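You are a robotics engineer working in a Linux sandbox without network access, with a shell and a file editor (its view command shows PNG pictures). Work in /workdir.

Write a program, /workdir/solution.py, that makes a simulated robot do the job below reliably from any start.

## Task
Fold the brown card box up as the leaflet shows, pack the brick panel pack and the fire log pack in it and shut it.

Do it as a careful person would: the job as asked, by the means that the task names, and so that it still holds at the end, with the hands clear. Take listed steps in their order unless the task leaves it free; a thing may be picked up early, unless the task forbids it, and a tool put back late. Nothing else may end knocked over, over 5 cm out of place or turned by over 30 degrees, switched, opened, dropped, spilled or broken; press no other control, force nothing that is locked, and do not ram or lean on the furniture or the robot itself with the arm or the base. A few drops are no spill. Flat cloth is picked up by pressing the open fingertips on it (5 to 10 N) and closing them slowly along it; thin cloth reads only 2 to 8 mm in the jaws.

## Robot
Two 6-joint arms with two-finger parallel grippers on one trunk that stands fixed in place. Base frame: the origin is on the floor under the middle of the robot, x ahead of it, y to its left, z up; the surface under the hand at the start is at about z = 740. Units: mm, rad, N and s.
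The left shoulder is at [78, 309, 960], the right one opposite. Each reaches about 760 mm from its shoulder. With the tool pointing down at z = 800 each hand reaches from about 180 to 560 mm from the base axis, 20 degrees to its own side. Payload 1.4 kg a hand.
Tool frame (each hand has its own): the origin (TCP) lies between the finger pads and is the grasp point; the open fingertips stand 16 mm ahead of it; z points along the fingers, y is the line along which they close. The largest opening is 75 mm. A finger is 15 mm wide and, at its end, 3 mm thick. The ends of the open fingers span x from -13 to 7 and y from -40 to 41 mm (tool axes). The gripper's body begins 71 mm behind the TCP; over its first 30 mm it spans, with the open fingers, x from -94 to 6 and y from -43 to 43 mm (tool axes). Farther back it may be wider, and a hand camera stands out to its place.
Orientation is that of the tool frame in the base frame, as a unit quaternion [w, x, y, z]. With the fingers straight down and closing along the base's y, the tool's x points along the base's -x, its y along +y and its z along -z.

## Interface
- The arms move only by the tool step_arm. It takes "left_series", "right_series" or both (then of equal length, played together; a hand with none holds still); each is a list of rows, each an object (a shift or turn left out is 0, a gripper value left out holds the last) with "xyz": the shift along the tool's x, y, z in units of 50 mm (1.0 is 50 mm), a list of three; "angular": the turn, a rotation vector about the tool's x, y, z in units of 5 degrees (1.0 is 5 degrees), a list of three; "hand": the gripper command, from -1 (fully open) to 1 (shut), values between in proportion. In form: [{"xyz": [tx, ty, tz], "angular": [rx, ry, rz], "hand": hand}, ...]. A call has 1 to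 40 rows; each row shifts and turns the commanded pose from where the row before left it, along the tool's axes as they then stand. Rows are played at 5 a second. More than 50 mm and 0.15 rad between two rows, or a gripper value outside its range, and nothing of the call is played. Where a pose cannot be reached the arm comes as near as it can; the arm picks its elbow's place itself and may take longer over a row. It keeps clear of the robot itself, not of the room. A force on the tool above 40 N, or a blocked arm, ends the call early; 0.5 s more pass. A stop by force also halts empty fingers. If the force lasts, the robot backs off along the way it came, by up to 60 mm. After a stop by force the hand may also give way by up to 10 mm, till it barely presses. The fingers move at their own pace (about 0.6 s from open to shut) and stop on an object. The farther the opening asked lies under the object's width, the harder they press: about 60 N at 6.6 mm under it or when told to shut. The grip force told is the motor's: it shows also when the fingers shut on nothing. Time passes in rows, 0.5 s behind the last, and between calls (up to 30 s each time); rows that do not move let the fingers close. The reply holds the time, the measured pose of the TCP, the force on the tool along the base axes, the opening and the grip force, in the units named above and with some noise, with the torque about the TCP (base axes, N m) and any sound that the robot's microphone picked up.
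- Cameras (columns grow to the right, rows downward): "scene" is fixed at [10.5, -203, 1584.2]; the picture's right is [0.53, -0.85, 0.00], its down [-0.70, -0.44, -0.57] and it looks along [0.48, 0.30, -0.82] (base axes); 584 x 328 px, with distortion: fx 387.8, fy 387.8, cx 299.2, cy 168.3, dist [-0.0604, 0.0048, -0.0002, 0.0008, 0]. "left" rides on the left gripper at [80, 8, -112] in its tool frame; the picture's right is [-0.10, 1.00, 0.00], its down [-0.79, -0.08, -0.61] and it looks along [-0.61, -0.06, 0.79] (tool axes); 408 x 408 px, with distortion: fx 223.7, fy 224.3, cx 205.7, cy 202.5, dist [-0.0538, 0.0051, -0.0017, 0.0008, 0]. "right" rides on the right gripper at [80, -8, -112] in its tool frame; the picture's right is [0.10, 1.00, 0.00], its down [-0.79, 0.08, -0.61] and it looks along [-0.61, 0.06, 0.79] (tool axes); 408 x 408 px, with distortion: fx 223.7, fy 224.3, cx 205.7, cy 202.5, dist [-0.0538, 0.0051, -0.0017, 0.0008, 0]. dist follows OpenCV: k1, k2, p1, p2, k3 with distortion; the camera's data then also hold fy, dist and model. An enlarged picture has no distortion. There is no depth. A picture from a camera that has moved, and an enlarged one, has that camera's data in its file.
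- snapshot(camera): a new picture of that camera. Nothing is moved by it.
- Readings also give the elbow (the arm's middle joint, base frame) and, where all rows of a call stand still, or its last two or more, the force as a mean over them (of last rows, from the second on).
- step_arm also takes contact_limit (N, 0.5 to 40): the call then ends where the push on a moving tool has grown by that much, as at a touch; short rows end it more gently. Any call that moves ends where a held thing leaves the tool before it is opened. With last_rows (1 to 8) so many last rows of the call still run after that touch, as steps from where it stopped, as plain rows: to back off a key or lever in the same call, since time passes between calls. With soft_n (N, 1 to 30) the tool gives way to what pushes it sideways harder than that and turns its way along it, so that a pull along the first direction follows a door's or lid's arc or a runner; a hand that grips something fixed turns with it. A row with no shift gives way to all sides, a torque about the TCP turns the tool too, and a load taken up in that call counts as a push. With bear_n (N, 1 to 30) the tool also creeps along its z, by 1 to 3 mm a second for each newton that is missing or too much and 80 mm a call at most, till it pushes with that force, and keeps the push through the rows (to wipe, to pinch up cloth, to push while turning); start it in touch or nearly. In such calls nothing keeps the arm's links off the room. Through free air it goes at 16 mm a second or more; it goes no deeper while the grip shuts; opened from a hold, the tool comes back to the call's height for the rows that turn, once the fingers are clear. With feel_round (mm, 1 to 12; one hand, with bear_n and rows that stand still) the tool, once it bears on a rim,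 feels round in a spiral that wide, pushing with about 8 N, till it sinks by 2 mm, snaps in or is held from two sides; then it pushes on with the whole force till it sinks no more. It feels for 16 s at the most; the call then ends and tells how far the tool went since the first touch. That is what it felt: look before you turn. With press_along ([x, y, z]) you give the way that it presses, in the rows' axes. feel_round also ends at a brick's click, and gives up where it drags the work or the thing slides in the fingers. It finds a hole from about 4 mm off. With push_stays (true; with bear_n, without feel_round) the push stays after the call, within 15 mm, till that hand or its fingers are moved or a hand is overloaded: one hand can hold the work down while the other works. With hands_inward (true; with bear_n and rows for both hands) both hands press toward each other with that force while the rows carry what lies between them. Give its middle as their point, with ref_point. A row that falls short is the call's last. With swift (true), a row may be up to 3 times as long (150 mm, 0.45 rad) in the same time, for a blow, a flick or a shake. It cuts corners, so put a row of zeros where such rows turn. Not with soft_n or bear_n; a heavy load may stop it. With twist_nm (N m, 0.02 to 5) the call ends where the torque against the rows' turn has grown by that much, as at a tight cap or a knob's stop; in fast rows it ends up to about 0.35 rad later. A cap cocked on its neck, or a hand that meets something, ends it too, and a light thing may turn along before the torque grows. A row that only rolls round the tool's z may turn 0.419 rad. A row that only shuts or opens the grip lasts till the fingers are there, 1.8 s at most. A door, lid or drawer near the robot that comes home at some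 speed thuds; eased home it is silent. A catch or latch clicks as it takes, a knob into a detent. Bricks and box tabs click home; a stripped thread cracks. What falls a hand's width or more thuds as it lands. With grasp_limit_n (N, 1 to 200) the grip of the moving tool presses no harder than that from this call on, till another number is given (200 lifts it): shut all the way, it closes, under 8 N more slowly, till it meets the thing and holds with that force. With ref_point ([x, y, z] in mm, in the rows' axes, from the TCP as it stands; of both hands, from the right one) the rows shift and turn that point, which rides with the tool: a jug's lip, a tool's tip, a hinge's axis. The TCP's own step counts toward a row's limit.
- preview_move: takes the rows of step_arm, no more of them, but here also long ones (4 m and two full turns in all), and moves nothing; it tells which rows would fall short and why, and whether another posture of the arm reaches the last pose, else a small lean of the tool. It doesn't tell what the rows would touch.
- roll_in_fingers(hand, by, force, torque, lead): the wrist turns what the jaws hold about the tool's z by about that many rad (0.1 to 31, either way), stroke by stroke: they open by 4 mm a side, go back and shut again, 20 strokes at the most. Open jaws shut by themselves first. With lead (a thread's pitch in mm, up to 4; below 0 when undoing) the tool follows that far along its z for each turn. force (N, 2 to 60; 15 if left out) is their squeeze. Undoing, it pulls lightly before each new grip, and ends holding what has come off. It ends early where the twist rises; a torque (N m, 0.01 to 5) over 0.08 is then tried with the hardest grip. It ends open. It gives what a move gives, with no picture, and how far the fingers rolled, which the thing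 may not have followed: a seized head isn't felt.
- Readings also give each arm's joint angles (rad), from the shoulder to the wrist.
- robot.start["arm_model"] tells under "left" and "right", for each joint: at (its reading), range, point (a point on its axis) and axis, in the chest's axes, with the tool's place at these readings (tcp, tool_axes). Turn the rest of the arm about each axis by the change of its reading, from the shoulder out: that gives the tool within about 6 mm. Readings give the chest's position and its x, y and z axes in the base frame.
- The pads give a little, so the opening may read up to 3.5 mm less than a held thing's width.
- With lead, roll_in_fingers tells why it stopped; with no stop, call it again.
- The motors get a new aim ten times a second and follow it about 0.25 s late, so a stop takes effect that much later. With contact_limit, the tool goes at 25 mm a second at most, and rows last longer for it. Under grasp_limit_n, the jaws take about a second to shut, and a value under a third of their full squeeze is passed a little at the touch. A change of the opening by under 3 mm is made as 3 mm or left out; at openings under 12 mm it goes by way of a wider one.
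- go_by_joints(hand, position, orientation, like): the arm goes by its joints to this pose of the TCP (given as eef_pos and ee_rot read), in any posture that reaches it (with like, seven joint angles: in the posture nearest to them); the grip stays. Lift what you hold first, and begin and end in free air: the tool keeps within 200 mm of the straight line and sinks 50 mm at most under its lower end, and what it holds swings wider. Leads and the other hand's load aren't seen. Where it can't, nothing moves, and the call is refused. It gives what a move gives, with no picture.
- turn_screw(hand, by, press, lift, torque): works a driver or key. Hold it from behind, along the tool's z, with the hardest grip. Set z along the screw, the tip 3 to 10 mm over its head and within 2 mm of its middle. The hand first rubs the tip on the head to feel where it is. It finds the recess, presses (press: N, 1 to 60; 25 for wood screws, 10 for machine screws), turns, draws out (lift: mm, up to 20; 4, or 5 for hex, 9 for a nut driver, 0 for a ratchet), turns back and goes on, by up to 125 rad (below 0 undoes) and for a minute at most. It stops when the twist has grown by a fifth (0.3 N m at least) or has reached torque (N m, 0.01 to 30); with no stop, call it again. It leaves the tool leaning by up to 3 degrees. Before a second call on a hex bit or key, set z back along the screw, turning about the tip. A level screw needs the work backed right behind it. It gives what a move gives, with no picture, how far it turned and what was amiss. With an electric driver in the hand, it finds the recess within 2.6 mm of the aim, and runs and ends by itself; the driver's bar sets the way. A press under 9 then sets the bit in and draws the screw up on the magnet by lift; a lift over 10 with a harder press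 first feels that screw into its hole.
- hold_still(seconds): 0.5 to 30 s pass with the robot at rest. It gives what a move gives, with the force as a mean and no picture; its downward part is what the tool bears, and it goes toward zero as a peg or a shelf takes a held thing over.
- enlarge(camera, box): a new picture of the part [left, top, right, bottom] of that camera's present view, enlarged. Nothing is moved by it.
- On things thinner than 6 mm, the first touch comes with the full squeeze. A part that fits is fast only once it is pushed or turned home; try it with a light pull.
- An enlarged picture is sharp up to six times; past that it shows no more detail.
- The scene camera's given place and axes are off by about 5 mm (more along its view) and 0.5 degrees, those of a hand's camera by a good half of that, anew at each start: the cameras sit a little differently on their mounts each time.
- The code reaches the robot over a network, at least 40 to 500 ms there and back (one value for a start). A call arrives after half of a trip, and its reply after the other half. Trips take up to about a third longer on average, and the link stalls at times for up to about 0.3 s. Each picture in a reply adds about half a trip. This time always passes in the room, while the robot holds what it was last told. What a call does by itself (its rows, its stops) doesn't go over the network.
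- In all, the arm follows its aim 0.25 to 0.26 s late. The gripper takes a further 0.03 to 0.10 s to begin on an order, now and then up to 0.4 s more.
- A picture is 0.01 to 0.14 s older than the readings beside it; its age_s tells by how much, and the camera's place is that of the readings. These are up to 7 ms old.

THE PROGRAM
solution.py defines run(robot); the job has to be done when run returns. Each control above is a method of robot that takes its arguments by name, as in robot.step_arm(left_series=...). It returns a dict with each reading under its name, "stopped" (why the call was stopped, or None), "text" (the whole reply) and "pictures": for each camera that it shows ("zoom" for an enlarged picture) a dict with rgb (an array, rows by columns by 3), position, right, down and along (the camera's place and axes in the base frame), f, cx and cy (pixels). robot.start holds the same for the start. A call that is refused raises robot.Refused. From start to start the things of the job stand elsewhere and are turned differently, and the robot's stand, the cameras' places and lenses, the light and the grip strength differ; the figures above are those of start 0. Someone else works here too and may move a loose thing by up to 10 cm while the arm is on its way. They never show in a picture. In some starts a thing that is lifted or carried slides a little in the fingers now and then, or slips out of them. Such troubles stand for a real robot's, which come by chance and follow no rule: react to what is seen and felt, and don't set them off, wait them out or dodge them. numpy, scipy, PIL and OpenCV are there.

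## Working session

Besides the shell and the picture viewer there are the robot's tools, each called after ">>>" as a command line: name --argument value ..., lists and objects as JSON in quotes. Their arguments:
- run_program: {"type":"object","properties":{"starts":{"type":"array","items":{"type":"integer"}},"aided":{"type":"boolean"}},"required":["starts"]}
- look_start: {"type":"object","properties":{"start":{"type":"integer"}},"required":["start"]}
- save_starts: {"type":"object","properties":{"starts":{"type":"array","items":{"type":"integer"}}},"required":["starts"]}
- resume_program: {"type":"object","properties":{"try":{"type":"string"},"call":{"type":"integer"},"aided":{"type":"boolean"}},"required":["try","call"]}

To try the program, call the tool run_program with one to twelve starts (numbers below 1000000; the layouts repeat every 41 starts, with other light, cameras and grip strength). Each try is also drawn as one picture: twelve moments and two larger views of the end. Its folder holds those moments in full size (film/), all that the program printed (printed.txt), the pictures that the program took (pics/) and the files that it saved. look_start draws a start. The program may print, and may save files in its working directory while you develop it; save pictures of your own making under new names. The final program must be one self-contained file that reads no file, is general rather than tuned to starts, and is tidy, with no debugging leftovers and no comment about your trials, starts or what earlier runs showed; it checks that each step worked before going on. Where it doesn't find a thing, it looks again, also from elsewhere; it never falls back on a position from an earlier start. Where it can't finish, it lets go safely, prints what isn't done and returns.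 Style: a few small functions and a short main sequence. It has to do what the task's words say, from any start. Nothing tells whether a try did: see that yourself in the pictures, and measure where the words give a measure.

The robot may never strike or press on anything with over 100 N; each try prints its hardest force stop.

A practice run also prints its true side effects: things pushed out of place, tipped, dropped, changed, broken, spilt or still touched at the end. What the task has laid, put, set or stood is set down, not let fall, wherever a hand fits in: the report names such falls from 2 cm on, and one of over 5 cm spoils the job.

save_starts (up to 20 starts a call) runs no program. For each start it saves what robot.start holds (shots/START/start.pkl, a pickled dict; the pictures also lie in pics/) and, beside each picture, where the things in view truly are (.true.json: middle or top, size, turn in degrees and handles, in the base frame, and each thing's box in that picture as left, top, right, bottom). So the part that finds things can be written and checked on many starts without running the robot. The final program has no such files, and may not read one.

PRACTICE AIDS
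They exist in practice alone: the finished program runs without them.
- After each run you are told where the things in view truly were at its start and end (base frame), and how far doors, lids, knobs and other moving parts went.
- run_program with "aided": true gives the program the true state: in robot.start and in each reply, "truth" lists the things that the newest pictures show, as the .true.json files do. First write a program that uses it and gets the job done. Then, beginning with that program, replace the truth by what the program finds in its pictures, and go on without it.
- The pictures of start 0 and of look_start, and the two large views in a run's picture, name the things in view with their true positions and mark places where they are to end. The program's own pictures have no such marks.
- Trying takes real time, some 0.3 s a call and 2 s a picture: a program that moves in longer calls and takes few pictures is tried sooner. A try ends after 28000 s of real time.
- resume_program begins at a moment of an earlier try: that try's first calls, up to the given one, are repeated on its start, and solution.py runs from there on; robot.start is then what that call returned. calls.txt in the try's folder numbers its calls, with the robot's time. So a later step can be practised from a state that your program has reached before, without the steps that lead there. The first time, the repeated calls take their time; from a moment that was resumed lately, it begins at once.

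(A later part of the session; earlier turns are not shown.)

```bash
cd /workdir; cat src/10_arm.py src/20_cell.py
```

```text
# ---------------------------------------------------------------- arms

JOINTS = [0, 1, 3, 4, 5, 6]
STIFFNESS = vec(80, 80, 80, 10, 10, 10) * 1000          # N mm / rad
SLACK = np.radians([0.16, 0.03, 0, 0.08, 0.12, 0.12])   # half the play between a motor and its link
DEAD_BAND = np.radians([0.5, 1.3, 0.9, 0.75, 0.8, 0.6])  # first guess of how far friction keeps a joint from its aim


class Arm:
    """One arm: its kinematics, its calibration, and rows that make up for the friction in its joints."""

    def __init__(self, cell, side, start):
        self.cell, self.side, self.sign = cell, side, 1 if side == 'left' else -1
        model, chest = start['arm_model'][side], np.array(start['chest position'])
        self.rest = np.array(model['at'])[JOINTS]
        self.limits = np.array(model['range'])[JOINTS]
        self.points = np.array(model['point'])[JOINTS] + chest
        self.axes = unit(np.array(model['axis'])[JOINTS])
        self.rest_R = Rot.from_matrix(np.array(model['tool_axes']).T).as_matrix()
        self.rest_tip = np.array(model['tcp']) + chest + self.rest_R @ TIP
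        position, R = cam_pose(start['pictures'][side])
        self.mount = self.given_mount = (self.rest_R.T @ (position - self.rest_tip), self.rest_R.T @ R)
        self.offset = np.zeros(6)                       # true joint angles less the readings
        self.base = (np.zeros(3), np.eye(3))            # how the arm's foot is truly shifted and tilted
        self.lag = np.array([-DEAD_BAND, DEAD_BAND])    # aim less reading after a move backward, forward
        self.goal = self.rest.copy()                    # where the joints are meant to be (as read)
        self.aim = self.rest.copy()                     # where they are told to be
        self.way = np.zeros(6)                          # the way in which each joint last went
        self.turned = self.rest.copy()                  # where it began to go that way
        self.load = np.zeros(6)                         # how far its aim lies beyond its goal, to push
        self.grip = 75.0

    @property
    def other(self):
        return self.cell.arms[self.sign > 0]

    def fk(self, q):
        """Tip, tool axes, and a point and the axis of each joint."""
        R, t, points, axes = np.eye(3), np.zeros(3), [], []
        for point, axis, turn in zip(self.points, self.axes, q - self.rest):
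            points.append(R @ point + t)
            axes.append(R @ axis)
            Ri = rmat(axis * turn)
            t, R = t + R @ (point - Ri @ point), R @ Ri
        return R @ self.rest_tip + t, R @ self.rest_R, np.array(points), np.array(axes)

    def truly(self, q):
        """What fk gives, for the arm as it truly stands at these readings."""
        sag = vec(0, 0.007 * np.sin(q[1]), 0, 0.013 * np.sin(q[1:4].sum()) * np.sin(q[4]), 0, 0)
        tip, R, points, axes = self.fk(q + self.offset + sag)
        foot, (shift, tilt) = self.points[0], self.base
        return foot + shift + tilt @ (tip - foot), tilt @ R, foot + shift + (points - foot) @ tilt.T, axes @ tilt.T

    def ik(self, p, R, q, margin=0.06):
        """Joint readings near q that truly put the tip at (p, R), and by how many mm they miss it."""
        low, high = self.limits[:, 0] + margin, self.limits[:, 1] - margin
        low[2] = 0.42
        for _ in range(40):
            tip, axes_now, points, axes = self.truly(q)
            error = np.r_[p - tip, 150 * cv2.Rodrigues(R @ axes_now.T)[0].ravel()]
            if np.linalg.norm(error) < 0.05:
                break
            J = np.vstack([np.cross(axes, tip - points).T, 150 * axes.T])
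            step = np.linalg.solve(J.T @ J + 30 * np.eye(6), J.T @ error)
            before, q = q, np.clip(q + step * min(1, 0.5 / np.abs(step).max()), low, high)
            if np.abs(q - before).max() < 1e-4:
                break
        return q, np.linalg.norm(error)

    def motors(self):
        return np.array(self.cell.last[self.side + '_joint angles'])[JOINTS]

    def joints(self):
        return np.clip(self.turned, self.motors() - SLACK, self.motors() + SLACK)

    def pose(self):
        return self.truly(self.joints())[:2]

    def meant(self):
        return self.truly(self.goal)[:2]

    def camera(self, q):
        tip, R = self.truly(q)[:2]
        return tip + R @ self.mount[0], R @ self.mount[1]

    def line(self, poses, pace, tolerance=3):
        """Joint goals along straight lines through the poses, pace mm apart."""
        (p0, R0), q, goals = self.meant(), self.goal, []
        for p, R in poses:
            R = R0 if R is None else R
            turn = rvec(R0.T @ R)
            n = int(max(1, np.ceil(np.linalg.norm(p - p0) / pace), np.ceil(np.linalg.norm(turn) / min(0.1, pace / 150))))
            for s in np.arange(1, n + 1) / n:
                q, miss = self.ik(p0 + (p - p0) * s, R0 @ rmat(turn * s), q)
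                if miss > tolerance:
                    raise Failed(f'the {self.side} arm cannot reach {np.round(p)}')
                goals.append(q)
            p0, R0 = p, R
        return goals

    def sweep(self, q, pace=35):
        """Joint goals on the straight way in joint space to q, easing out."""
        poses = [self.fk(self.goal + (q - self.goal) * s)[:2] for s in np.linspace(0, 1, 9)]
        length = max(max(np.linalg.norm(b[0] - a[0]) / pace, np.linalg.norm(rvec(a[1].T @ b[1])) / 0.1)
                     for a, b in zip(poses, poses[1:])) * 8
        shares = np.arange(1, int(length) + 2) / (int(length) + 1)
        shares = np.r_[shares[:-1], 1 - shares[0] / 3, 1]
        return [self.goal + (q - self.goal) * s for s in shares]

    def command(self, aim, grip):
        """The rows of step_arm that take the commanded pose to these joint angles."""
        start, (p0, R0), (p1, R1) = self.aim, self.fk(self.aim)[:2], self.fk(aim)[:2]
        count, rows = 1 + int(max(np.linalg.norm(p1 - p0) / 46, np.linalg.norm(rvec(R0.T @ R1)) / 0.14)), []
        for share in np.arange(1, count + 1) / count:
            p1, R1 = self.fk(start + (aim - start) * share)[:2]
            rows.append({'xyz': list(R0.T @ (p1 - R1 @ TIP - p0 + R0 @ TIP) / 50), 'angular': list(np.degrees(rvec(R0.T @ R1)) / 5)})
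            p0, R0 = p1, R1
        self.aim = aim
        if grip is not None:
            rows[0]['hand'] = 1 - grip / 37.5
        return rows

    def rows(self, goals, push=None):
        """Rows that take the joints through the goals, led by the friction's lag, pushing with the force `push`."""
        rows = []
        for q in goals:
            tip, _, points, axes = self.truly(q)
            load = np.zeros(6) if push is None else np.cross(axes, tip - points) @ push / STIFFNESS
            step, strain = q - self.goal, load - self.load
            way = np.where(np.abs(step) > 4e-4, np.sign(step), np.where(np.abs(strain) > 2e-3, np.sign(strain), self.way))
            self.turned, self.way, self.load = np.where(way != self.way, self.goal, self.turned), way, load
            lead = load + self.lag.mean(0) + way * (self.lag[1] - self.lag[0]) / 2
            rows.append([np.clip(q + lead, self.limits[:, 0] + 0.02, self.limits[:, 1] - 0.02), None])
            self.goal = q
        return rows

    def run(self, goals, push=None, grip=None, rest=1):
        self.cell.play({self: self.with_grip(self.rows(goals, push), grip)}, rest)

    def clasp(self, force):
        """Shut the fingers with that force; tells the opening."""
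        self.cell.play({self: self.with_grip([], 0)}, rest=7, grasp_limit_n=force)
        return self.cell.last[self.side + '_gripper_width']

    def with_grip(self, rows, grip=None):
        if grip is not None:
            rows = rows or [[self.aim, None]]
            rows[0][1] = self.grip = float(np.clip(grip, 0, 75))
        return rows

    def learn(self):
        """After a move through free air: note how far each joint lags its aim."""
        lag = self.aim - self.joints()
        for j in np.flatnonzero(self.way):
            k = int(self.way[j] > 0)
            guess = self.way[j] * DEAD_BAND[j]
            self.lag[k, j] += 0.7 * (np.clip(lag[j], guess - 0.02, guess + 0.02) - self.lag[k, j])

    def settle(self, tolerance=1.2, tries=4):
        """In free air: nudge the joints till the tip is where it is meant to be."""
        goal = self.goal
        for _ in range(tries):
            self.learn()
            if np.linalg.norm(self.pose()[0] - self.meant()[0]) < tolerance:
                break
            now = self.joints()
            self.goal = np.where(np.abs(goal - now) > 0.0015, now, goal)
            self.run([goal], rest=2)

    def move(self, *poses, pace=12, push=None, grip=None, settle=False):
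        self.run(self.line(poses, pace), push, grip)
        if settle:
            self.settle()

    def travel(self, p, R, grip=None, settle=True):
        q, miss = min((self.ik(p, R, seed) for seed in (self.goal, self.rest)), key=lambda found: max(found[1], 0.5))
        if miss > 3:
            raise Failed(f'the {self.side} arm cannot reach {np.round(p)}')
        self.run(self.sweep(q), grip=grip, rest=2)
        if settle:
            self.settle()

    def reaches(self, poses):
        q = self.rest
        for p, R in poses:
            q, miss = self.ik(p, R, q, margin=0.16)
            if miss > 0.5:
                return False
        return True

    def rows_through(self, steps, pace):
        """Rows through the steps (position, axes, force[, opening]) of the box frame."""
        cell, rows = self.cell, []
        for p, R, push, *grip in steps:
            goals = self.line([(cell.at(*p), None if R is None else cell.turn @ R)], pace)
            rows += self.with_grip(self.rows(goals, cell.turn @ push), *grip)
        return rows

    def follow(self, steps, pace=12, rest=1):
        self.cell.play({self: self.rows_through(steps, pace)}, rest)

    def insist(self, way, force, most):
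        """Push harder along the way till the tip is where it is meant to be; tells how far short it stays."""
        (tip, _, points, axes), way = self.truly(self.goal), self.cell.turn @ way
        give = np.sum((np.cross(axes, tip - points) @ way) ** 2 / STIFFNESS)
        while (short := (tip - self.pose()[0]) @ way) > 1.5 and force < most:
            force = min(most, force + max(0.5, short / give))
            self.run([self.goal], push=way * force, rest=2)
        return short



class Cell:
    """The robot with both arms, its last readings, and what is known of the things on the table."""

    def __init__(self, robot):
        self.robot, self.last = robot, robot.start
        self.left, self.right = Arm(self, 'left', robot.start), Arm(self, 'right', robot.start)
        self.arms = (self.left, self.right)
        self.origin, self.turn = vec(450, 0, TABLE), np.eye(3)   # the box frame, till the box is found
        self.angles = dict.fromkeys(PANELS, 0.0)
        self.packs = {}                                          # name: [x, y, heading]
        self.obstacles = np.zeros((0, 3))
        self.middle = 0.0                                        # y of the place where the box is folded
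        self.white = {}                                          # camera: the colour of the table
        self.sessions = []                                       # the calibration's looks at the blank
        self.clicks = 0

    def play(self, series, rest=1, **options):
        """Play each arm's [aim, opening] together. What slides out between the fingers is no reason to stop."""
        count = max(map(len, series.values())) + rest
        series = {arm: rows + [[rows[-1][0], None]] * (count - len(rows)) for arm, rows in series.items()}
        done = 0
        while done < count:
            calls, ends, aims = {arm.side + '_series': [] for arm in series}, [], [arm.aim for arm in series]
            while done + len(ends) < count and max(ends, default=0) < 36:
                parts = [arm.command(*rows[done + len(ends)]) for arm, rows in series.items()]
                for rows, part in zip(calls.values(), parts):
                    rows += part + [{'xyz': [0, 0, 0]}] * (max(map(len, parts)) - len(part))
                ends.append(len(rows))
            try:
                self.last = self.robot.step_arm(**calls, **options)
            except self.robot.Refused as refusal:
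                for arm, aim in zip(series, aims):
                    arm.aim, arm.goal = aim, arm.motors()
                raise Failed(f'a move was refused: {refusal}')
            self.clicks += self.last['text'].count('click')
            stop = self.last['stopped'] or ('out of reach' if 'out of reach' in self.last['text'] else '')
            if stop:
                for arm in series:
                    arm.aim = arm.motors()
                if 'left the tool' not in stop:
                    for arm in series:
                        arm.goal = arm.aim
                    raise Failed('a move was stopped: ' + stop)
                ends = [end for end in ends if end < int(re.search(r'row (\d+)', stop).group(1))]
            done += len(ends)

    def wait(self, seconds):
        self.last = self.robot.hold_still(seconds=seconds)

    def at(self, *p):
        return self.origin + self.turn @ vec(*p)

    def local(self, p):
        return (p - self.origin) @ self.turn

    @property
    def heading(self):
        return np.degrees(np.arctan2(self.turn[1, 0], self.turn[0, 0]))

    @property
    def place(self):
        return vec(*self.origin[:2], self.heading)

    @place.setter
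    def place(self, place):
        self.origin, self.turn = vec(*place[:2], TABLE), rz(place[2])
```

```bash
cd /workdir; cat src/25_sight.py src/28_moves.py
```

```text
# ---------------------------------------------------------------- seeing

def sample(image, xy, interpolation=cv2.INTER_LINEAR):
    xy = xy.astype(np.float32)
    return cv2.remap(image, xy[..., 0], xy[..., 1], interpolation)


def ramp(value, low, high):
    return np.clip((value - low) / (high - low), 0, 1)


class View:
    """A new picture, the place of its camera, and its colours against those of the table."""

    def __init__(self, cell, arm=None):
        camera = arm.side if arm else 'scene'
        self.pic = cell.robot.snapshot(camera=camera)['pictures'][camera]
        self.arm, self.joints = arm, arm and arm.joints()
        self.pose = arm.camera(self.joints) if arm else cam_pose(self.pic)
        self.hidden = np.zeros(self.pic['rgb'].shape[:2], np.uint8)
        for solid in hand_solids(arm.grip) if arm else []:
            outline = project(self.pic, np.c_[solid[:, :2], np.maximum(solid[:, 2], -125)], arm.mount)
            cv2.fillConvexPoly(self.hidden, cv2.convexHull(outline.clip(-999, 999).astype(np.int32)), 1)
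        self.hidden = cv2.dilate(self.hidden, np.ones((15, 15)))
        self.measure(cell.white, camera)

    def measure(self, whites, camera):
        tone = np.log(cv2.GaussianBlur(self.pic['rgb'].astype(np.float32), (0, 0), 0.7) + 8)
        if camera not in whites:
            grey = tone[(np.ptp(tone, axis=-1) < 0.3) & (self.hidden == 0)]
            whites[camera] = np.median(grey[grey.sum(1) > np.percentile(grey.sum(1), 60)], 0)
        r, g, b = np.moveaxis(tone - whites[camera], -1, 0)
        self.warm, self.red, self.light = r - b, r - g, (r + g + b) / 3

    def likeness(self, thing):
        """For each pixel from 1 (the thing's colour) to -1 (another); 0 where it can't be told."""
        lit = ramp(self.light, -1.4, -1.1)
        grey = (1 - ramp(np.abs(self.warm), 0.08, 0.34)) * (1 - ramp(np.abs(self.red), 0.08, 0.2)) * lit
        card = ramp(self.warm, 0.08, 0.34) * ramp(self.warm - 2 * self.red, -0.12, -0.02) * lit
        if thing == 'card':
            return card - grey
        if thing == 'brick panel pack':
            own = ramp(self.red, 0.12, 0.25) * ramp(2 * self.red - self.warm, 0.02, 0.15)
        else:
            own = ramp(-self.red, 0.06, 0.2) * ramp(-self.light, 0.3, 0.6)
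        return own - 0.6 * card - 0.15 * grey

    def values(self, image, points):
        """What the image holds where these points are seen; 0 where they are out of sight."""
        ahead = (points - self.pose[0]) @ self.pose[1]
        xy = project(self.pic, points, self.pose)
        xy[ahead[..., 2] < 0.6 * np.linalg.norm(ahead[..., :2], axis=-1)] = -9
        return sample((image * (self.hidden == 0)).astype(np.float32), xy)


def grid(centre, half, step):
    """Points on the table in a square round the centre; rows run along y."""
    ticks = np.arange(-(half // step), half // step + 1) * step
    x, y = np.meshgrid(centre[0] + ticks, centre[1] + ticks)
    return np.stack([x, y, np.full_like(x, TABLE, float)], -1)


class Chart:
    """A view's likeness to a thing, spread out on the table's plane."""

    def __init__(self, view, thing, centre, half, step):
        points = grid(centre, half, step)
        self.weight, self.corner, self.step = view.values(view.likeness(thing), points), points[0, 0, :2], step
        self.eye = view.pose[0]

    def silhouette(self, faces):
        mask = np.zeros(self.weight.shape, np.uint8)
        for face in faces:
            flat = self.eye[:2] + (face - self.eye)[:, :2] * (self.eye[2] - TABLE) / np.maximum(self.eye[2] - face[:, 2:], 20)
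            cv2.fillPoly(mask, [np.round((flat - self.corner) / self.step * 16).astype(np.int32)], 1, shift=4)
        return mask

    def match(self, faces):
        """The area of the thing's colour, less that of other colours, in the silhouette of these faces."""
        return float(np.vdot(self.weight, self.silhouette(faces))) * self.step ** 2


def placed(faces, place):
    turn = rz(place[2]).T
    return [face @ turn + vec(*place[:2], TABLE) for face in faces]


def search(views, thing, faces, centre, reach, headings):
    """The place [x, y, heading] within reach of the centre where the faces cover most of the thing's colour."""
    half = reach + 1.5 * np.abs(np.vstack(faces)).max()
    charts, points = [Chart(view, thing, centre, half, 4) for view in views], grid(centre, half, 4)[..., :2]
    near, found = np.abs(points - centre[:2]).max(-1) <= reach, []
    for heading in headings:
        there = placed(faces, (*centre[:2], heading))
        match = sum(cv2.filter2D(chart.weight, -1, chart.silhouette(there).astype(np.float32), borderType=cv2.BORDER_CONSTANT)
                    for chart in charts)[near]
        found.append((match.max(), *points[near][match.argmax()], heading))
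    return vec(*max(found)[1:])


def climb(score, x, steps):
    """Pattern search from x for the highest score, with ever finer steps."""
    best = score(x)
    for scale in (1, 0.5, 0.25, 0.125):
        for _ in range(12):
            before = best
            for step in np.diag(steps) * scale:
                best, x = max([(best, x), (score(x + step), x + step), (score(x - step), x - step)], key=lambda pair: pair[0])
            if best == before:
                break
    return x, best


def box_faces(angles):
    frames = panel_frames(angles)
    return [np.c_[panel[3], np.full(len(panel[3]), THICK / 2)] @ frames[name][0].T + frames[name][1]
            for name, panel in PANELS.items()]


def locate_box(cell, views, names=(), reach=130, turns=range(-48, 49, 6)):
    """Find the box, and how far the named panels are folded; these keep their angles where they can't be seen.
    Tells how well the pictures bear it out, from -1 to 1."""
    names, expected = list(names), vec(*[cell.angles[name] for name in names])
    place = search(views, 'card', box_faces(cell.angles), cell.place, reach, cell.heading + np.array(turns))
    charts = [Chart(view, 'card', place, 350, 1.25) for view in views]

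    def faces(x):
        return placed(box_faces({**cell.angles, **dict(zip(names, x[3:]))}), x)

    def score(x):
        there = faces(x)
        return sum(chart.match(there) for chart in charts) - 4 * np.abs(x[3:] - expected).sum() + 50 * x[3:].clip(max=0).sum()

    fits = []
    for start in (place, cell.place):
        x = np.r_[start, expected]
        for i in list(range(3, len(x))) * 2:
            x = max((np.r_[x[:i], angle, x[i + 1:]] for angle in [x[i], *range(0, 130, 8)]), key=score)
        fits.append(climb(score, x, [4, 4, 2] + [8] * len(names)))
    x = max(fits, key=lambda fit: fit[1])[0]
    cell.place = x[:3]
    cell.angles.update(zip(names, x[3:]))
    under = np.concatenate([chart.weight[chart.silhouette(faces(x)) > 0] for chart in charts])
    return under.sum() / (np.abs(under).sum() + 0.1 * len(under) + 1)


def pack_faces(name):
    length, width, height = PACKS[name]
    corners = block((-length / 2, length / 2), (-width / 2, width / 2), (0, height))
    return [corners[list(face)] for face in ((1, 3, 7, 5), (0, 1, 3, 2), (4, 5, 7, 6), (0, 1, 5, 4), (2, 3, 7, 6))]


def locate_pack(cell, views, name, centre, reach):
    """Look for the pack within reach of the centre; tells whether it is there."""
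    faces = pack_faces(name)
    place = search(views, name, faces, centre, reach, range(0, 180, 12))
    if np.abs(cell.local(vec(*place[:2], TABLE))[:2]).max() < 64:
        faces = [face + THICK * UP for face in faces]
    charts = [Chart(view, name, place, 100, 0.8) for view in views]
    place, _ = climb(lambda x: sum(chart.match(placed(faces, x)) for chart in charts), place, [4, 4, 6])
    cell.seen = share = max(chart.weight[chart.silhouette(placed(faces, place)) > 0].mean() for chart in charts)
    if share > 0.25:
        cell.packs[name] = place
    return share > 0.25


def left_edge(view):
    """The y at which the table ends on the left."""
    points = grid((430, 300), 200, 2)[:, 30:170]
    grey = view.values(-view.likeness('card'), points) > 0.7
    light = view.values(view.light, points)
    drop = np.where(grey[:-6] & grey[6:], light[:-6] - light[6:], 0).clip(-0.3, 0.3).mean(1)
    return points[3 + drop.argmax(), 0, 1]


def map_obstacles(cell, views):
    """Points in what stands on the table beside the box and the packs: where no view sees the bare table behind."""
    floor = grid((520, -290), 300, 5)
    bare = [cv2.erode(((view.likeness('card') < -0.6) & (view.light > -0.6) & (view.hidden == 0)).astype(np.uint8), np.ones((7, 7)))
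            for view in views]
    known = np.zeros(floor.shape[:2], np.uint8)
    for face in placed(box_faces(cell.angles), cell.place) + [placed(pack_faces(name), at)[0] for name, at in cell.packs.items()]:
        cv2.fillPoly(known, [np.round((face[:, :2] - floor[0, 0, :2]) / 5).astype(np.int32)], 1)
    solid, points = cv2.dilate(known, np.ones((7, 7))) == 0, []
    solid &= sum(view.values(np.ones_like(view.light), floor) > 0.5 for view in views) >= 2
    for height in range(5, 230, 10):
        for view, mask in zip(views, bare):
            solid &= view.values(mask, floor + UP * height) < 0.5
        points.append(floor[solid] + UP * height)
    return np.vstack(points)


# ---------------------------------------------------------------- getting about

def room(arm, q, opening):
    """How far hand and forearm are from what stands on the table, from the table and from the robot itself."""
    tip, R, joints, _ = arm.truly(q)
    solids = hand_solids(opening) + CAMERA_SOLIDS
    low, high = (np.array([end(solid, 0) for solid in solids])[:, None] for end in (np.min, np.max))

    def gap(points):
        local = (points - tip) @ R
        return np.linalg.norm(np.maximum(np.maximum(low - local, local - high), 0), axis=-1).min(initial=999)

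    corners = np.vstack(solids)
    corners = corners[corners[:, 2] < -55] @ R.T + tip
    near = arm.cell.obstacles[np.linalg.norm(arm.cell.obstacles - joints[4], axis=1) < 300]
    forearm = cdist(np.linspace(joints[2], joints[4], 16), near).min(initial=999) - 44
    upper_arm = gap(np.r_[np.linspace(joints[1], joints[2], 8), np.linspace(joints[1], joints[1] - 130 * UP, 5)]) - 82
    stand = np.hypot(np.maximum(corners[:, 0] - 148, 0), np.maximum(corners[:, 2] - 828, 0)).min() - 26
    return min(gap(near), forearm, upper_arm, stand, corners[:, 2].min() - TABLE + 5)


def within_reach(arm, R, *points):
    """These tool axes, leaning toward the arm's foot as far as it takes to reach all the points (box frame)."""
    cell = arm.cell
    back = unit((cell.local(arm.points[0]) - points[0]) * [1, 1, 0])
    for lean in range(0, 45, 3):
        leaning = rmat(np.cross(UP, back) * np.radians(lean)) @ R
        if arm.reaches([(cell.at(*p - 12 * back), cell.turn @ leaning) for p in points]):
            return leaning
    raise Failed(f'the {arm.side} arm cannot reach the box at {np.round(points[0])}')


def rise(arm, height):
    """Straight up to that height, or as nearly so as the arm can."""
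    p = arm.meant()[0]
    if (left := TABLE + height - p[2]) > 1:
        arm.run(arm.line([(p + UP * min(10, left), None), (p + UP * left, None)], 20, tolerance=np.inf))


def go(arm, p, R, height, grip=0):
    """Up to that height, over, and down to the point p of the box frame."""
    cell, over = arm.cell, vec(*p[:2], height)
    rise(arm, height)
    arm.travel(cell.at(*over), cell.turn @ within_reach(arm, R, over), grip=grip, settle=False)
    arm.move((cell.at(*p), cell.turn @ R), pace=20, settle=True)


def hold(arm, u, v, R, height=75, force=20):
    """Press the shut fingers on the card."""
    R = within_reach(arm, R, vec(u, v, 0), vec(u, v, height))
    p = vec(u, v, THICK - foremost(R, -UP)[2])
    go(arm, p + 7 * UP, R, height)
    arm.follow([(p, None, -UP * f) for f in (1, force / 2, force)], pace=4)


def post(arm, x, y, azimuth, lean, height=285):
    """Go high above the table, with the camera looking toward the azimuth."""
    p, leaning = vec(x, y, TABLE + height), [rz(azimuth) @ tool(-lean - more) for more in range(0, 30, 2)]
    if np.linalg.norm(arm.meant()[0] - p) < 1 and arm.grip == 75:
        return
    rise(arm, 95)
    arm.travel(p, next((R for R in leaning if arm.reaches([(p, R)])), leaning[-1]), grip=75, settle=False)


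def away(arm):
    s = arm.sign
    post(arm, 310, s * (max(s * arm.cell.middle, s * arm.cell.origin[1] - 20) + 250), -25 * s, 21)


def peer(arm):
    arm.cell.wait(0.6)
    return View(arm.cell, arm)


def overview(cell, aside=0):
    """Both hands' views of the place where the box is folded."""
    for arm in sorted(cell.arms, key=lambda arm: -arm.meant()[0][2]):
        post(arm, 310, cell.middle + aside + 170 * arm.sign, -45 * arm.sign, 21)
    cell.wait(0.6)
    return [View(cell, arm) for arm in cell.arms]


def look(cell, names=()):
    """See where the box is and how far the named panels are folded."""
    for aside in (0, 50, -50):
        if locate_box(cell, overview(cell, aside), names) > 0.6:
            return
    raise Failed('the box is not to be seen')


def let_go(cell):
    """Take the load off both hands, open them and lift them clear."""
    for arm in cell.arms:
        try:
            arm.goal = arm.joints()
            arm.run([arm.goal], rest=2)
            arm.run([arm.goal], grip=min(75, cell.last[arm.side + '_gripper_width'] + 16), rest=3)
            rise(arm, 130)
        except Failed as trouble:
            print(trouble)
```

```bash
cd /workdir; cat src/30_calib.py src/40_packs.py
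```

```text
# ---------------------------------------------------------------- calibration on the flat blank

def flat_outline(step=4):
    """Points on the outline of the flat blank, their outward normals, and whether they face open table."""
    sheet = np.zeros((2400, 4000), np.uint8)
    outlines = [panel[3] for panel in PANELS.values()]
    for outline, value in [(o, 1) for o in outlines] + [(o, 0) for o in SLOTS]:
        cv2.fillPoly(sheet, [np.round((np.array(outline) + [190, 150]) * 8).astype(np.int32)], value)

    def card(p):
        return sheet[int((p[1] + 150) * 8), int((p[0] + 190) * 8)]

    points, normals, clear = [], [], []
    for outline in outlines + SLOTS:
        for a, b in zip(np.array(outline, float), np.roll(outline, -1, 0)):
            count, normal = int(np.linalg.norm(b - a) / step), unit(vec(b[1] - a[1], a[0] - b[0]))
            for p in a + np.outer((np.arange(count) + 0.5) / max(count, 1), b - a):
                if card(p - normal) != card(p + normal):
                    out = normal if card(p - normal) else -normal
                    points.append([*p, THICK])
                    normals.append([*out, 0])
                    clear.append(not card(p + 6 * out))
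    return np.array(points), np.array(normals), np.array(clear)


FLAT = flat_outline()


PLACE_SPREAD = (30, 30, 6)


def fit_flat(cell, view):
    """The camera's pose in the frame of the flat blank, from the blank's edges; None if too few of them are found."""
    (points, normals, clear), pic, hidden = FLAT, view.pic, view.hidden
    rgb, pose = pic['rgb'].astype(np.float32), (cell.local(view.pose[0]), cell.turn.T @ view.pose[1])
    coarse = cv2.GaussianBlur((rgb[..., 0] - rgb[..., 2]) / (rgb.sum(-1) + 30), (0, 0), 0.7)
    fine = cv2.GaussianBlur(rgb[..., 0] - rgb[..., 2], (0, 0), 0.6) / 400

    def moved(x):
        return pose[0] + x[:3], rmat(x[3:]) @ pose[1]

    x = np.zeros(6)
    for radius in (30, 22, 14, 8, 5, 3, 2, 2):
        uv = project(pic, points, moved(x))
        along = project(pic, points + np.cross(normals, UP), moved(x)) - uv
        out = unit(np.c_[along[:, 1], -along[:, 0]])
        out *= np.sign(((project(pic, points + normals, moved(x)) - uv) * out).sum(1))[:, None]
        seen = (uv > 3).all(1) & (uv < np.array(fine.shape[::-1]) - 4).all(1) & (clear | (radius < 6))
        seen &= ((points - moved(x)[0]) @ moved(x)[1][:, 2] > 20) & (sample(hidden, uv[None], cv2.INTER_NEAREST)[0] == 0)
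        steps = np.arange(-radius - 1, radius + 1.1, 0.25)
        grid = uv[:, None] + steps[None, :, None] * out[:, None]
        profile = sample(coarse if radius > 2 else fine, grid)
        drop = (profile[:, :-8] - profile[:, 8:]) * (sample(hidden, grid, cv2.INTER_NEAREST)[:, 4:-4] == 0)
        best = np.argmax(drop * (1 - 0.4 * np.abs(steps[4:-4]) / radius), 1)
        use = seen & (drop[np.arange(len(best)), best] > 0.03)
        if use.sum() < 25:
            return None
        target = uv + steps[4:-4][best, None] * out

        def misfit(x):
            return np.r_[((project(pic, points[use], moved(x)) - target[use]) * out[use]).sum(1), x[:3] / 20, x[3:] / 0.08]

        result = least_squares(misfit, x, loss='cauchy', f_scale=max(0.4, radius / 5), x_scale=[1, 1, 1, .005, .005, .005])
        x = result.x
    return moved(x) if np.sum(np.abs(misfit(x)[:-6]) < 0.8) > max(60, 0.6 * seen.sum()) else None


def solve_calibration(cell, sessions):
    """Joint offsets, camera mounts and arm feet that best explain the sessions, each of them a place of the blank
    and the looks (view, camera in the box frame) taken of it. Tells the last session's misfit, in expected errors."""
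    spread = np.r_[np.tile([.015, .02, .03, .035, .035, .03, 2, 2, 2, .005, .005, .005, 6, 6, 6, .01, .01], 2),
                   np.tile(PLACE_SPREAD, len(sessions))]

    def misfit(x):
        y, errors = x * spread, [x]
        for arm, z in zip(cell.arms, y[:34].reshape(2, -1)):
            arm.offset, arm.base = z[:6], (z[12:15], rmat([*z[15:], 0]))
            arm.mount = (arm.given_mount[0] + z[6:9], rmat(z[9:12]) @ arm.given_mount[1])
        for (place, looks), change in zip(sessions, y[34:].reshape(-1, 3)):
            cell.place = place + change
            for view, (position, R) in looks:
                p, axes = view.arm.camera(view.joints)
                lever = -view.arm.mount[0] @ view.arm.mount[1]
                errors += [(p + axes @ lever - cell.at(*position + R @ lever)) / 0.6, rvec(axes @ (cell.turn @ R).T) / 0.004]
        return np.concatenate(errors)

    errors = misfit(least_squares(misfit, np.zeros(len(spread))).x)
    return np.sqrt(np.mean(errors[-6 * len(sessions[-1][1]):] ** 2))


def looks_at_blank(arm):
    """Pictures of the flat blank with the hand turned every way, and where each was truly taken from."""
    cell, looks = arm.cell, []
    heading = np.degrees(np.arctan2(*(cell.origin - arm.points[0])[1::-1]))
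    for u, v, z, *attitude in [(0, 0, 130, -20, 0, 0), (60, 40, 70, -12, 33, 40), (-40, 60, 60, -10, -28, -40),
                               (60, -40, 60, -10, 0, -70), (-30, -40, 60, -45, 0, 0), (0, 40, 50, 0, 10, 70)]:
        R = rz(heading) @ tool(*attitude)
        for back in range(0, 150, 30):
            p = cell.at(u, v, z) - rz(heading)[:, 0] * back
            q, miss = arm.ik(p, R, arm.goal, margin=0.12)
            if miss < 1:
                break
        if miss < 1 and room(arm, q, 0) > 8:
            arm.travel(p, R, grip=0)
            view = peer(arm)
            looks.append((view, fit_flat(cell, view)))
    away(arm)
    return [look for look in looks if look[1]]


def calibrate(cell):
    """Find the flat blank, and use it to learn where the hands and their cameras truly are."""
    for attempt in range(4):
        views = overview(cell, aside=(0, 90, -90, 0)[attempt])
        if locate_box(cell, views + [View(cell)], reach=300, turns=range(-180, 180, 5)) < 0.3:
            continue
        for arm in cell.arms:
            away(arm)
        left, right = looks_at_blank(cell.left), looks_at_blank(cell.right)
        sessions = cell.sessions + [(cell.place, left + right)]
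        if min(len(left), len(right)) >= 3 and solve_calibration(cell, sessions) < 2.5:
            cell.sessions = sessions
            return
    raise Failed('the flat box was not found')


# ---------------------------------------------------------------- the packs

def survey(cell):
    """The right hand's views of the table beside the box."""
    arm, views = cell.right, []
    rise(arm, 150)
    for spot in ((330, -70, 10, 28), (330, -280, 0, 24), (310, -450, 25, 26), (300, -380, 0, 6, 220)):
        post(arm, *spot)
        views.append(peer(arm))
    return views


def find_pack(cell, name, views=None):
    """Look for the pack all over the table, and if need be from other places."""
    for more in (lambda: views or survey(cell), lambda: overview(cell) + [View(cell)], lambda: survey(cell)):
        if locate_pack(cell, more(), name, vec(490, cell.middle - 190), 330):
            return
    raise Failed(f'the {name} is not to be seen')


def still_there(arm, name):
    """A look from where the hand is; tells whether the pack lies where it is believed to."""
    before = arm.cell.packs[name]
    return locate_pack(arm.cell, [peer(arm)], name, before, 24) and np.linalg.norm((arm.cell.packs[name] - before)[:2]) < 14


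def leaning_over(arm, p, side, roll):
    """Joint readings and tool axes with the fingers' end on p, leaning toward the arm's foot as far as it takes."""
    out = unit((p - arm.points[0]) * [1, 1, 0])
    azimuth, q = np.degrees(np.arctan2(out[1], out[0])), arm.rest
    for lean in range(max(0, int(out @ (p - arm.points[0]) - 540) // 5), 66, 3):
        R = rz(azimuth) @ tool(-lean, side, roll)
        q, miss = arm.ik(p + 12 * out + 30 * UP, R, q, margin=0.16)
        if miss < 0.5:
            return arm.ik(p, R, q)[0], R
    return None


def drag_route(arm, name, spot):
    """Poses for the fingertips that slide the pack to the spot, with the most room for the pack and for the arm."""
    cell = arm.cell
    start, top = cell.packs[name], TABLE + PACKS[name][2]
    outline = placed(pack_faces(name), (0, 0, start[2]))[0][:, :2]
    outline = np.linspace(outline, np.roll(outline, 1, 0), 5).reshape(-1, 2)
    others = [np.linspace(face, np.roll(face, 1, 0), 8).reshape(-1, 3)
              for other, at in cell.packs.items() if other != name for face in placed(pack_faces(other), at)[:1]]
    fixed = cKDTree(np.vstack([cell.obstacles[cell.obstacles[:, 2] < top]] + others)[:, :2])
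    blank = cKDTree((FLAT[0] @ cell.turn.T + cell.origin)[:, :2])
    routes = []
    for via in [(start[:2] + spot) / 2] + list(block(range(260, 680, 30), range(-450, 120, 30), [0])[:, :2]):
        legs = [np.linspace(a, b, int(np.linalg.norm(b - a) / 20) + 2) for a, b in ((start[:2], via), (via, spot))]
        route = np.r_[legs[0], legs[1][1:]]
        gaps = [tree.query(route[2:, None] + outline)[0].min(1) for tree in (fixed, blank)]
        routes.append((-3 * np.sum(ramp(gaps[0], 22, 2) ** 3) * 5 - np.sum(ramp(gaps[1], 12, 2)) - 0.3 * len(route), route))
    plans = []
    for merit, route in sorted(routes, key=lambda pair: -pair[0])[:24:3]:
        for side, roll in ((0, 0), (0, -45), (0, 45), (0, -90), (0, 90), (20, 0), (20, -45), (20, -90), (20, 90)):
            poses, least = [], 25
            for x, y in route:
                found = leaning_over(arm, vec(x, y, top), side, roll)
                least = min(least, room(arm, found[0], 0)) if found else 0
                if least < 4:
                    break
                poses.append((vec(x, y, top) - foremost(found[1], -UP), found[1]))
            else:
                plans.append((merit + least - side / 10 - abs(roll) / 90, least, poses))
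                if least == 25:
                    break
        if plans and max(plan[1] for plan in plans) > 20:
            break
    if not plans:
        raise Failed(f'there is no way to fetch the {name}')
    return max(plans, key=lambda plan: plan[0])[2]


def come_down(arm, p, R, grip):
    """From high above everything, straight down to p."""
    rise(arm, 200)
    back = unit((arm.points[0] - p) * [1, 1, 0])
    over = [vec(*p[:2], TABLE + 200) + back * b for b in range(0, 200, 20)]
    arm.travel(next((point for point in over if arm.reaches([(point, R)])), p + 50 * UP), R, grip=grip, settle=False)
    arm.move((p + 25 * UP, R), (p, R), pace=25, settle=True)


def slide_pack(arm, name, spot, force=6):
    """Slide the pack to the spot with the shut fingertips pressed on its top."""
    cell, route = arm.cell, drag_route(arm, name, spot)
    away(arm.other)
    come_down(arm, route[0][0] + 22 * UP, route[0][1], 0)
    if not still_there(arm, name):
        return
    route = drag_route(arm, name, spot)
    p, R = route[0]
    arm.move((p + 7 * UP, R), settle=True)
    rows = [row for f in (1, force / 2, force, force) for row in arm.rows(arm.line([(p, R)], 4), -UP * f)]
    for p, R in route[1:]:
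        rows += arm.rows(arm.line([(p, R)], 14), force * (0.2 * unit((p - arm.meant()[0]) * [1, 1, 0]) - UP))
    cell.play({arm: rows}, rest=2)
    arm.move(*[(arm.pose()[0] + UP * z, None) for z in (4, 12, 90)], pace=20)
    cell.packs[name] = np.r_[spot, cell.packs[name][2]]


def grasp_axes(arm, place):
    """The room for the open hand, and its axes, that suit best to take a pack at that place across its width."""
    p, options = vec(*place[:2], TABLE + 3.5), []
    for roll in (place[2] + 90) % 180 - 90 + vec(0, 180, -180):
        R = tool(0, 0, roll)
        if abs(roll) < 135 and arm.reaches([(p, R), (p + 90 * UP, R)]):
            options.append((min(room(arm, arm.ik(p, R, arm.rest)[0], 75), 30) - abs(roll) / 30, R))
    return max(options, key=lambda option: option[0], default=(-99, None))


def park(cell, name, y):
    """Bring the pack to a place out of the box's way, from which it can be picked up."""
    for _ in range(6):
        place = cell.packs[name]
        spots = [vec(x, y + dy) for x in range(325, 260, -10) for dy in (0, -20)]
        spot = max(spots, key=lambda spot: grasp_axes(cell.right, (*spot, place[2]))[0] + spot[0] / 10 + spot[1] / 10)
        if np.linalg.norm(place[:2] - spot) < 30 and grasp_axes(cell.right, place)[0] > 3:
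            return
        arm = cell.right
        if not leaning_over(arm, vec(*place[:2], TABLE + 30), 0, -90):
            arm, spot = cell.left, place[:2] + 70 * unit(arm.points[0, :2] - place[:2])
        try:
            slide_pack(arm, name, spot)
        except Failed as trouble:
            print(trouble)
            let_go(cell)
        if not locate_pack(cell, [peer(arm)], name, cell.packs[name], 50):
            find_pack(cell, name)
    raise Failed(f'the {name} could not be brought near')


def in_box(cell, name):
    corners = cell.local(placed(pack_faces(name), cell.packs[name])[0])
    return corners[:, 0].min() > -49 and corners[:, 0].max() < 58 and np.abs(corners[:, 1]).max() < 66


def put_in(cell, name, v):
    """Take the pack across its width, carry it low to the box, lift it over the wall and set it down."""
    arm, width = cell.right, PACKS[name][1]
    R = grasp_axes(arm, cell.packs[name])[1]
    if R is None:
        raise Failed(f'the {name} lies out of reach')
    come_down(arm, vec(*cell.packs[name][:2], TABLE + 62), R, 75)
    if not still_there(arm, name):
        return
    p, R = vec(*cell.packs[name][:2], TABLE + 3.5), grasp_axes(arm, cell.packs[name])[1]
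    if np.abs(cell.local(p)[:2]).max() < 64:
        p[2] += THICK
    arm.move((p + 24 * UP, R), settle=True)
    arm.move((p, R), pace=8, settle=True)
    if abs(arm.clasp(12) - width) > 5:
        raise Failed(f'the {name} was not gripped')
    halfway = R if R[0, 0] < 0 < -R[1, 0] else DOWN
    R, low, high = tool(), 3.5 + 10, 3.5 + 66
    if cell.local(p)[0] < -140:
        arm.move((p + UP * (24 if cell.local(p)[0] < -350 else 10), None), pace=10)
        arm.follow([(vec(-200, 60, cell.local(arm.meant()[0])[2]), cell.turn.T @ halfway, 0 * UP),
                    (vec(-125, 35, low), R, 0 * UP)], pace=20)
    arm.follow([(vec(*cell.local(arm.meant()[0])[:2], high), None, 0 * UP), (vec(3, v, high), R, 0 * UP),
                (vec(3, v, 20), R, 0 * UP)], pace=20)
    arm.settle()
    held = abs(cell.last['right_gripper_width'] - width) < 5
    if held:
        arm.follow([(vec(3, v, THICK + 3.5), R, -UP * f) for f in (0, 1.5)], pace=5, rest=2)
        cell.packs[name] = np.r_[cell.at(3, v, 0)[:2], cell.heading]
        arm.run([arm.goal], grip=width + 8, rest=3)
    rise(arm, 90)


def look_in(cell):
    """The right hand's view from straight above the box."""
    arm = cell.right
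    go(arm, vec(40, 0, 130), within_reach(arm, tool(), vec(40, 0, 130)), 130, grip=75)
    return peer(arm)


def pack(cell, name, v):
    for _ in range(5):
        try:
            bring(cell, cell.crosswise)
            away(cell.left)
            put_in(cell, name, v)
        except Failed as trouble:
            print(trouble)
            let_go(cell)
        look(cell)
        away(cell.left)
        if not locate_pack(cell, [look_in(cell)], name, cell.origin, 55):
            find_pack(cell, name)
        elif in_box(cell, name):
            return
    raise Failed(f'the {name} is not in the box')
```

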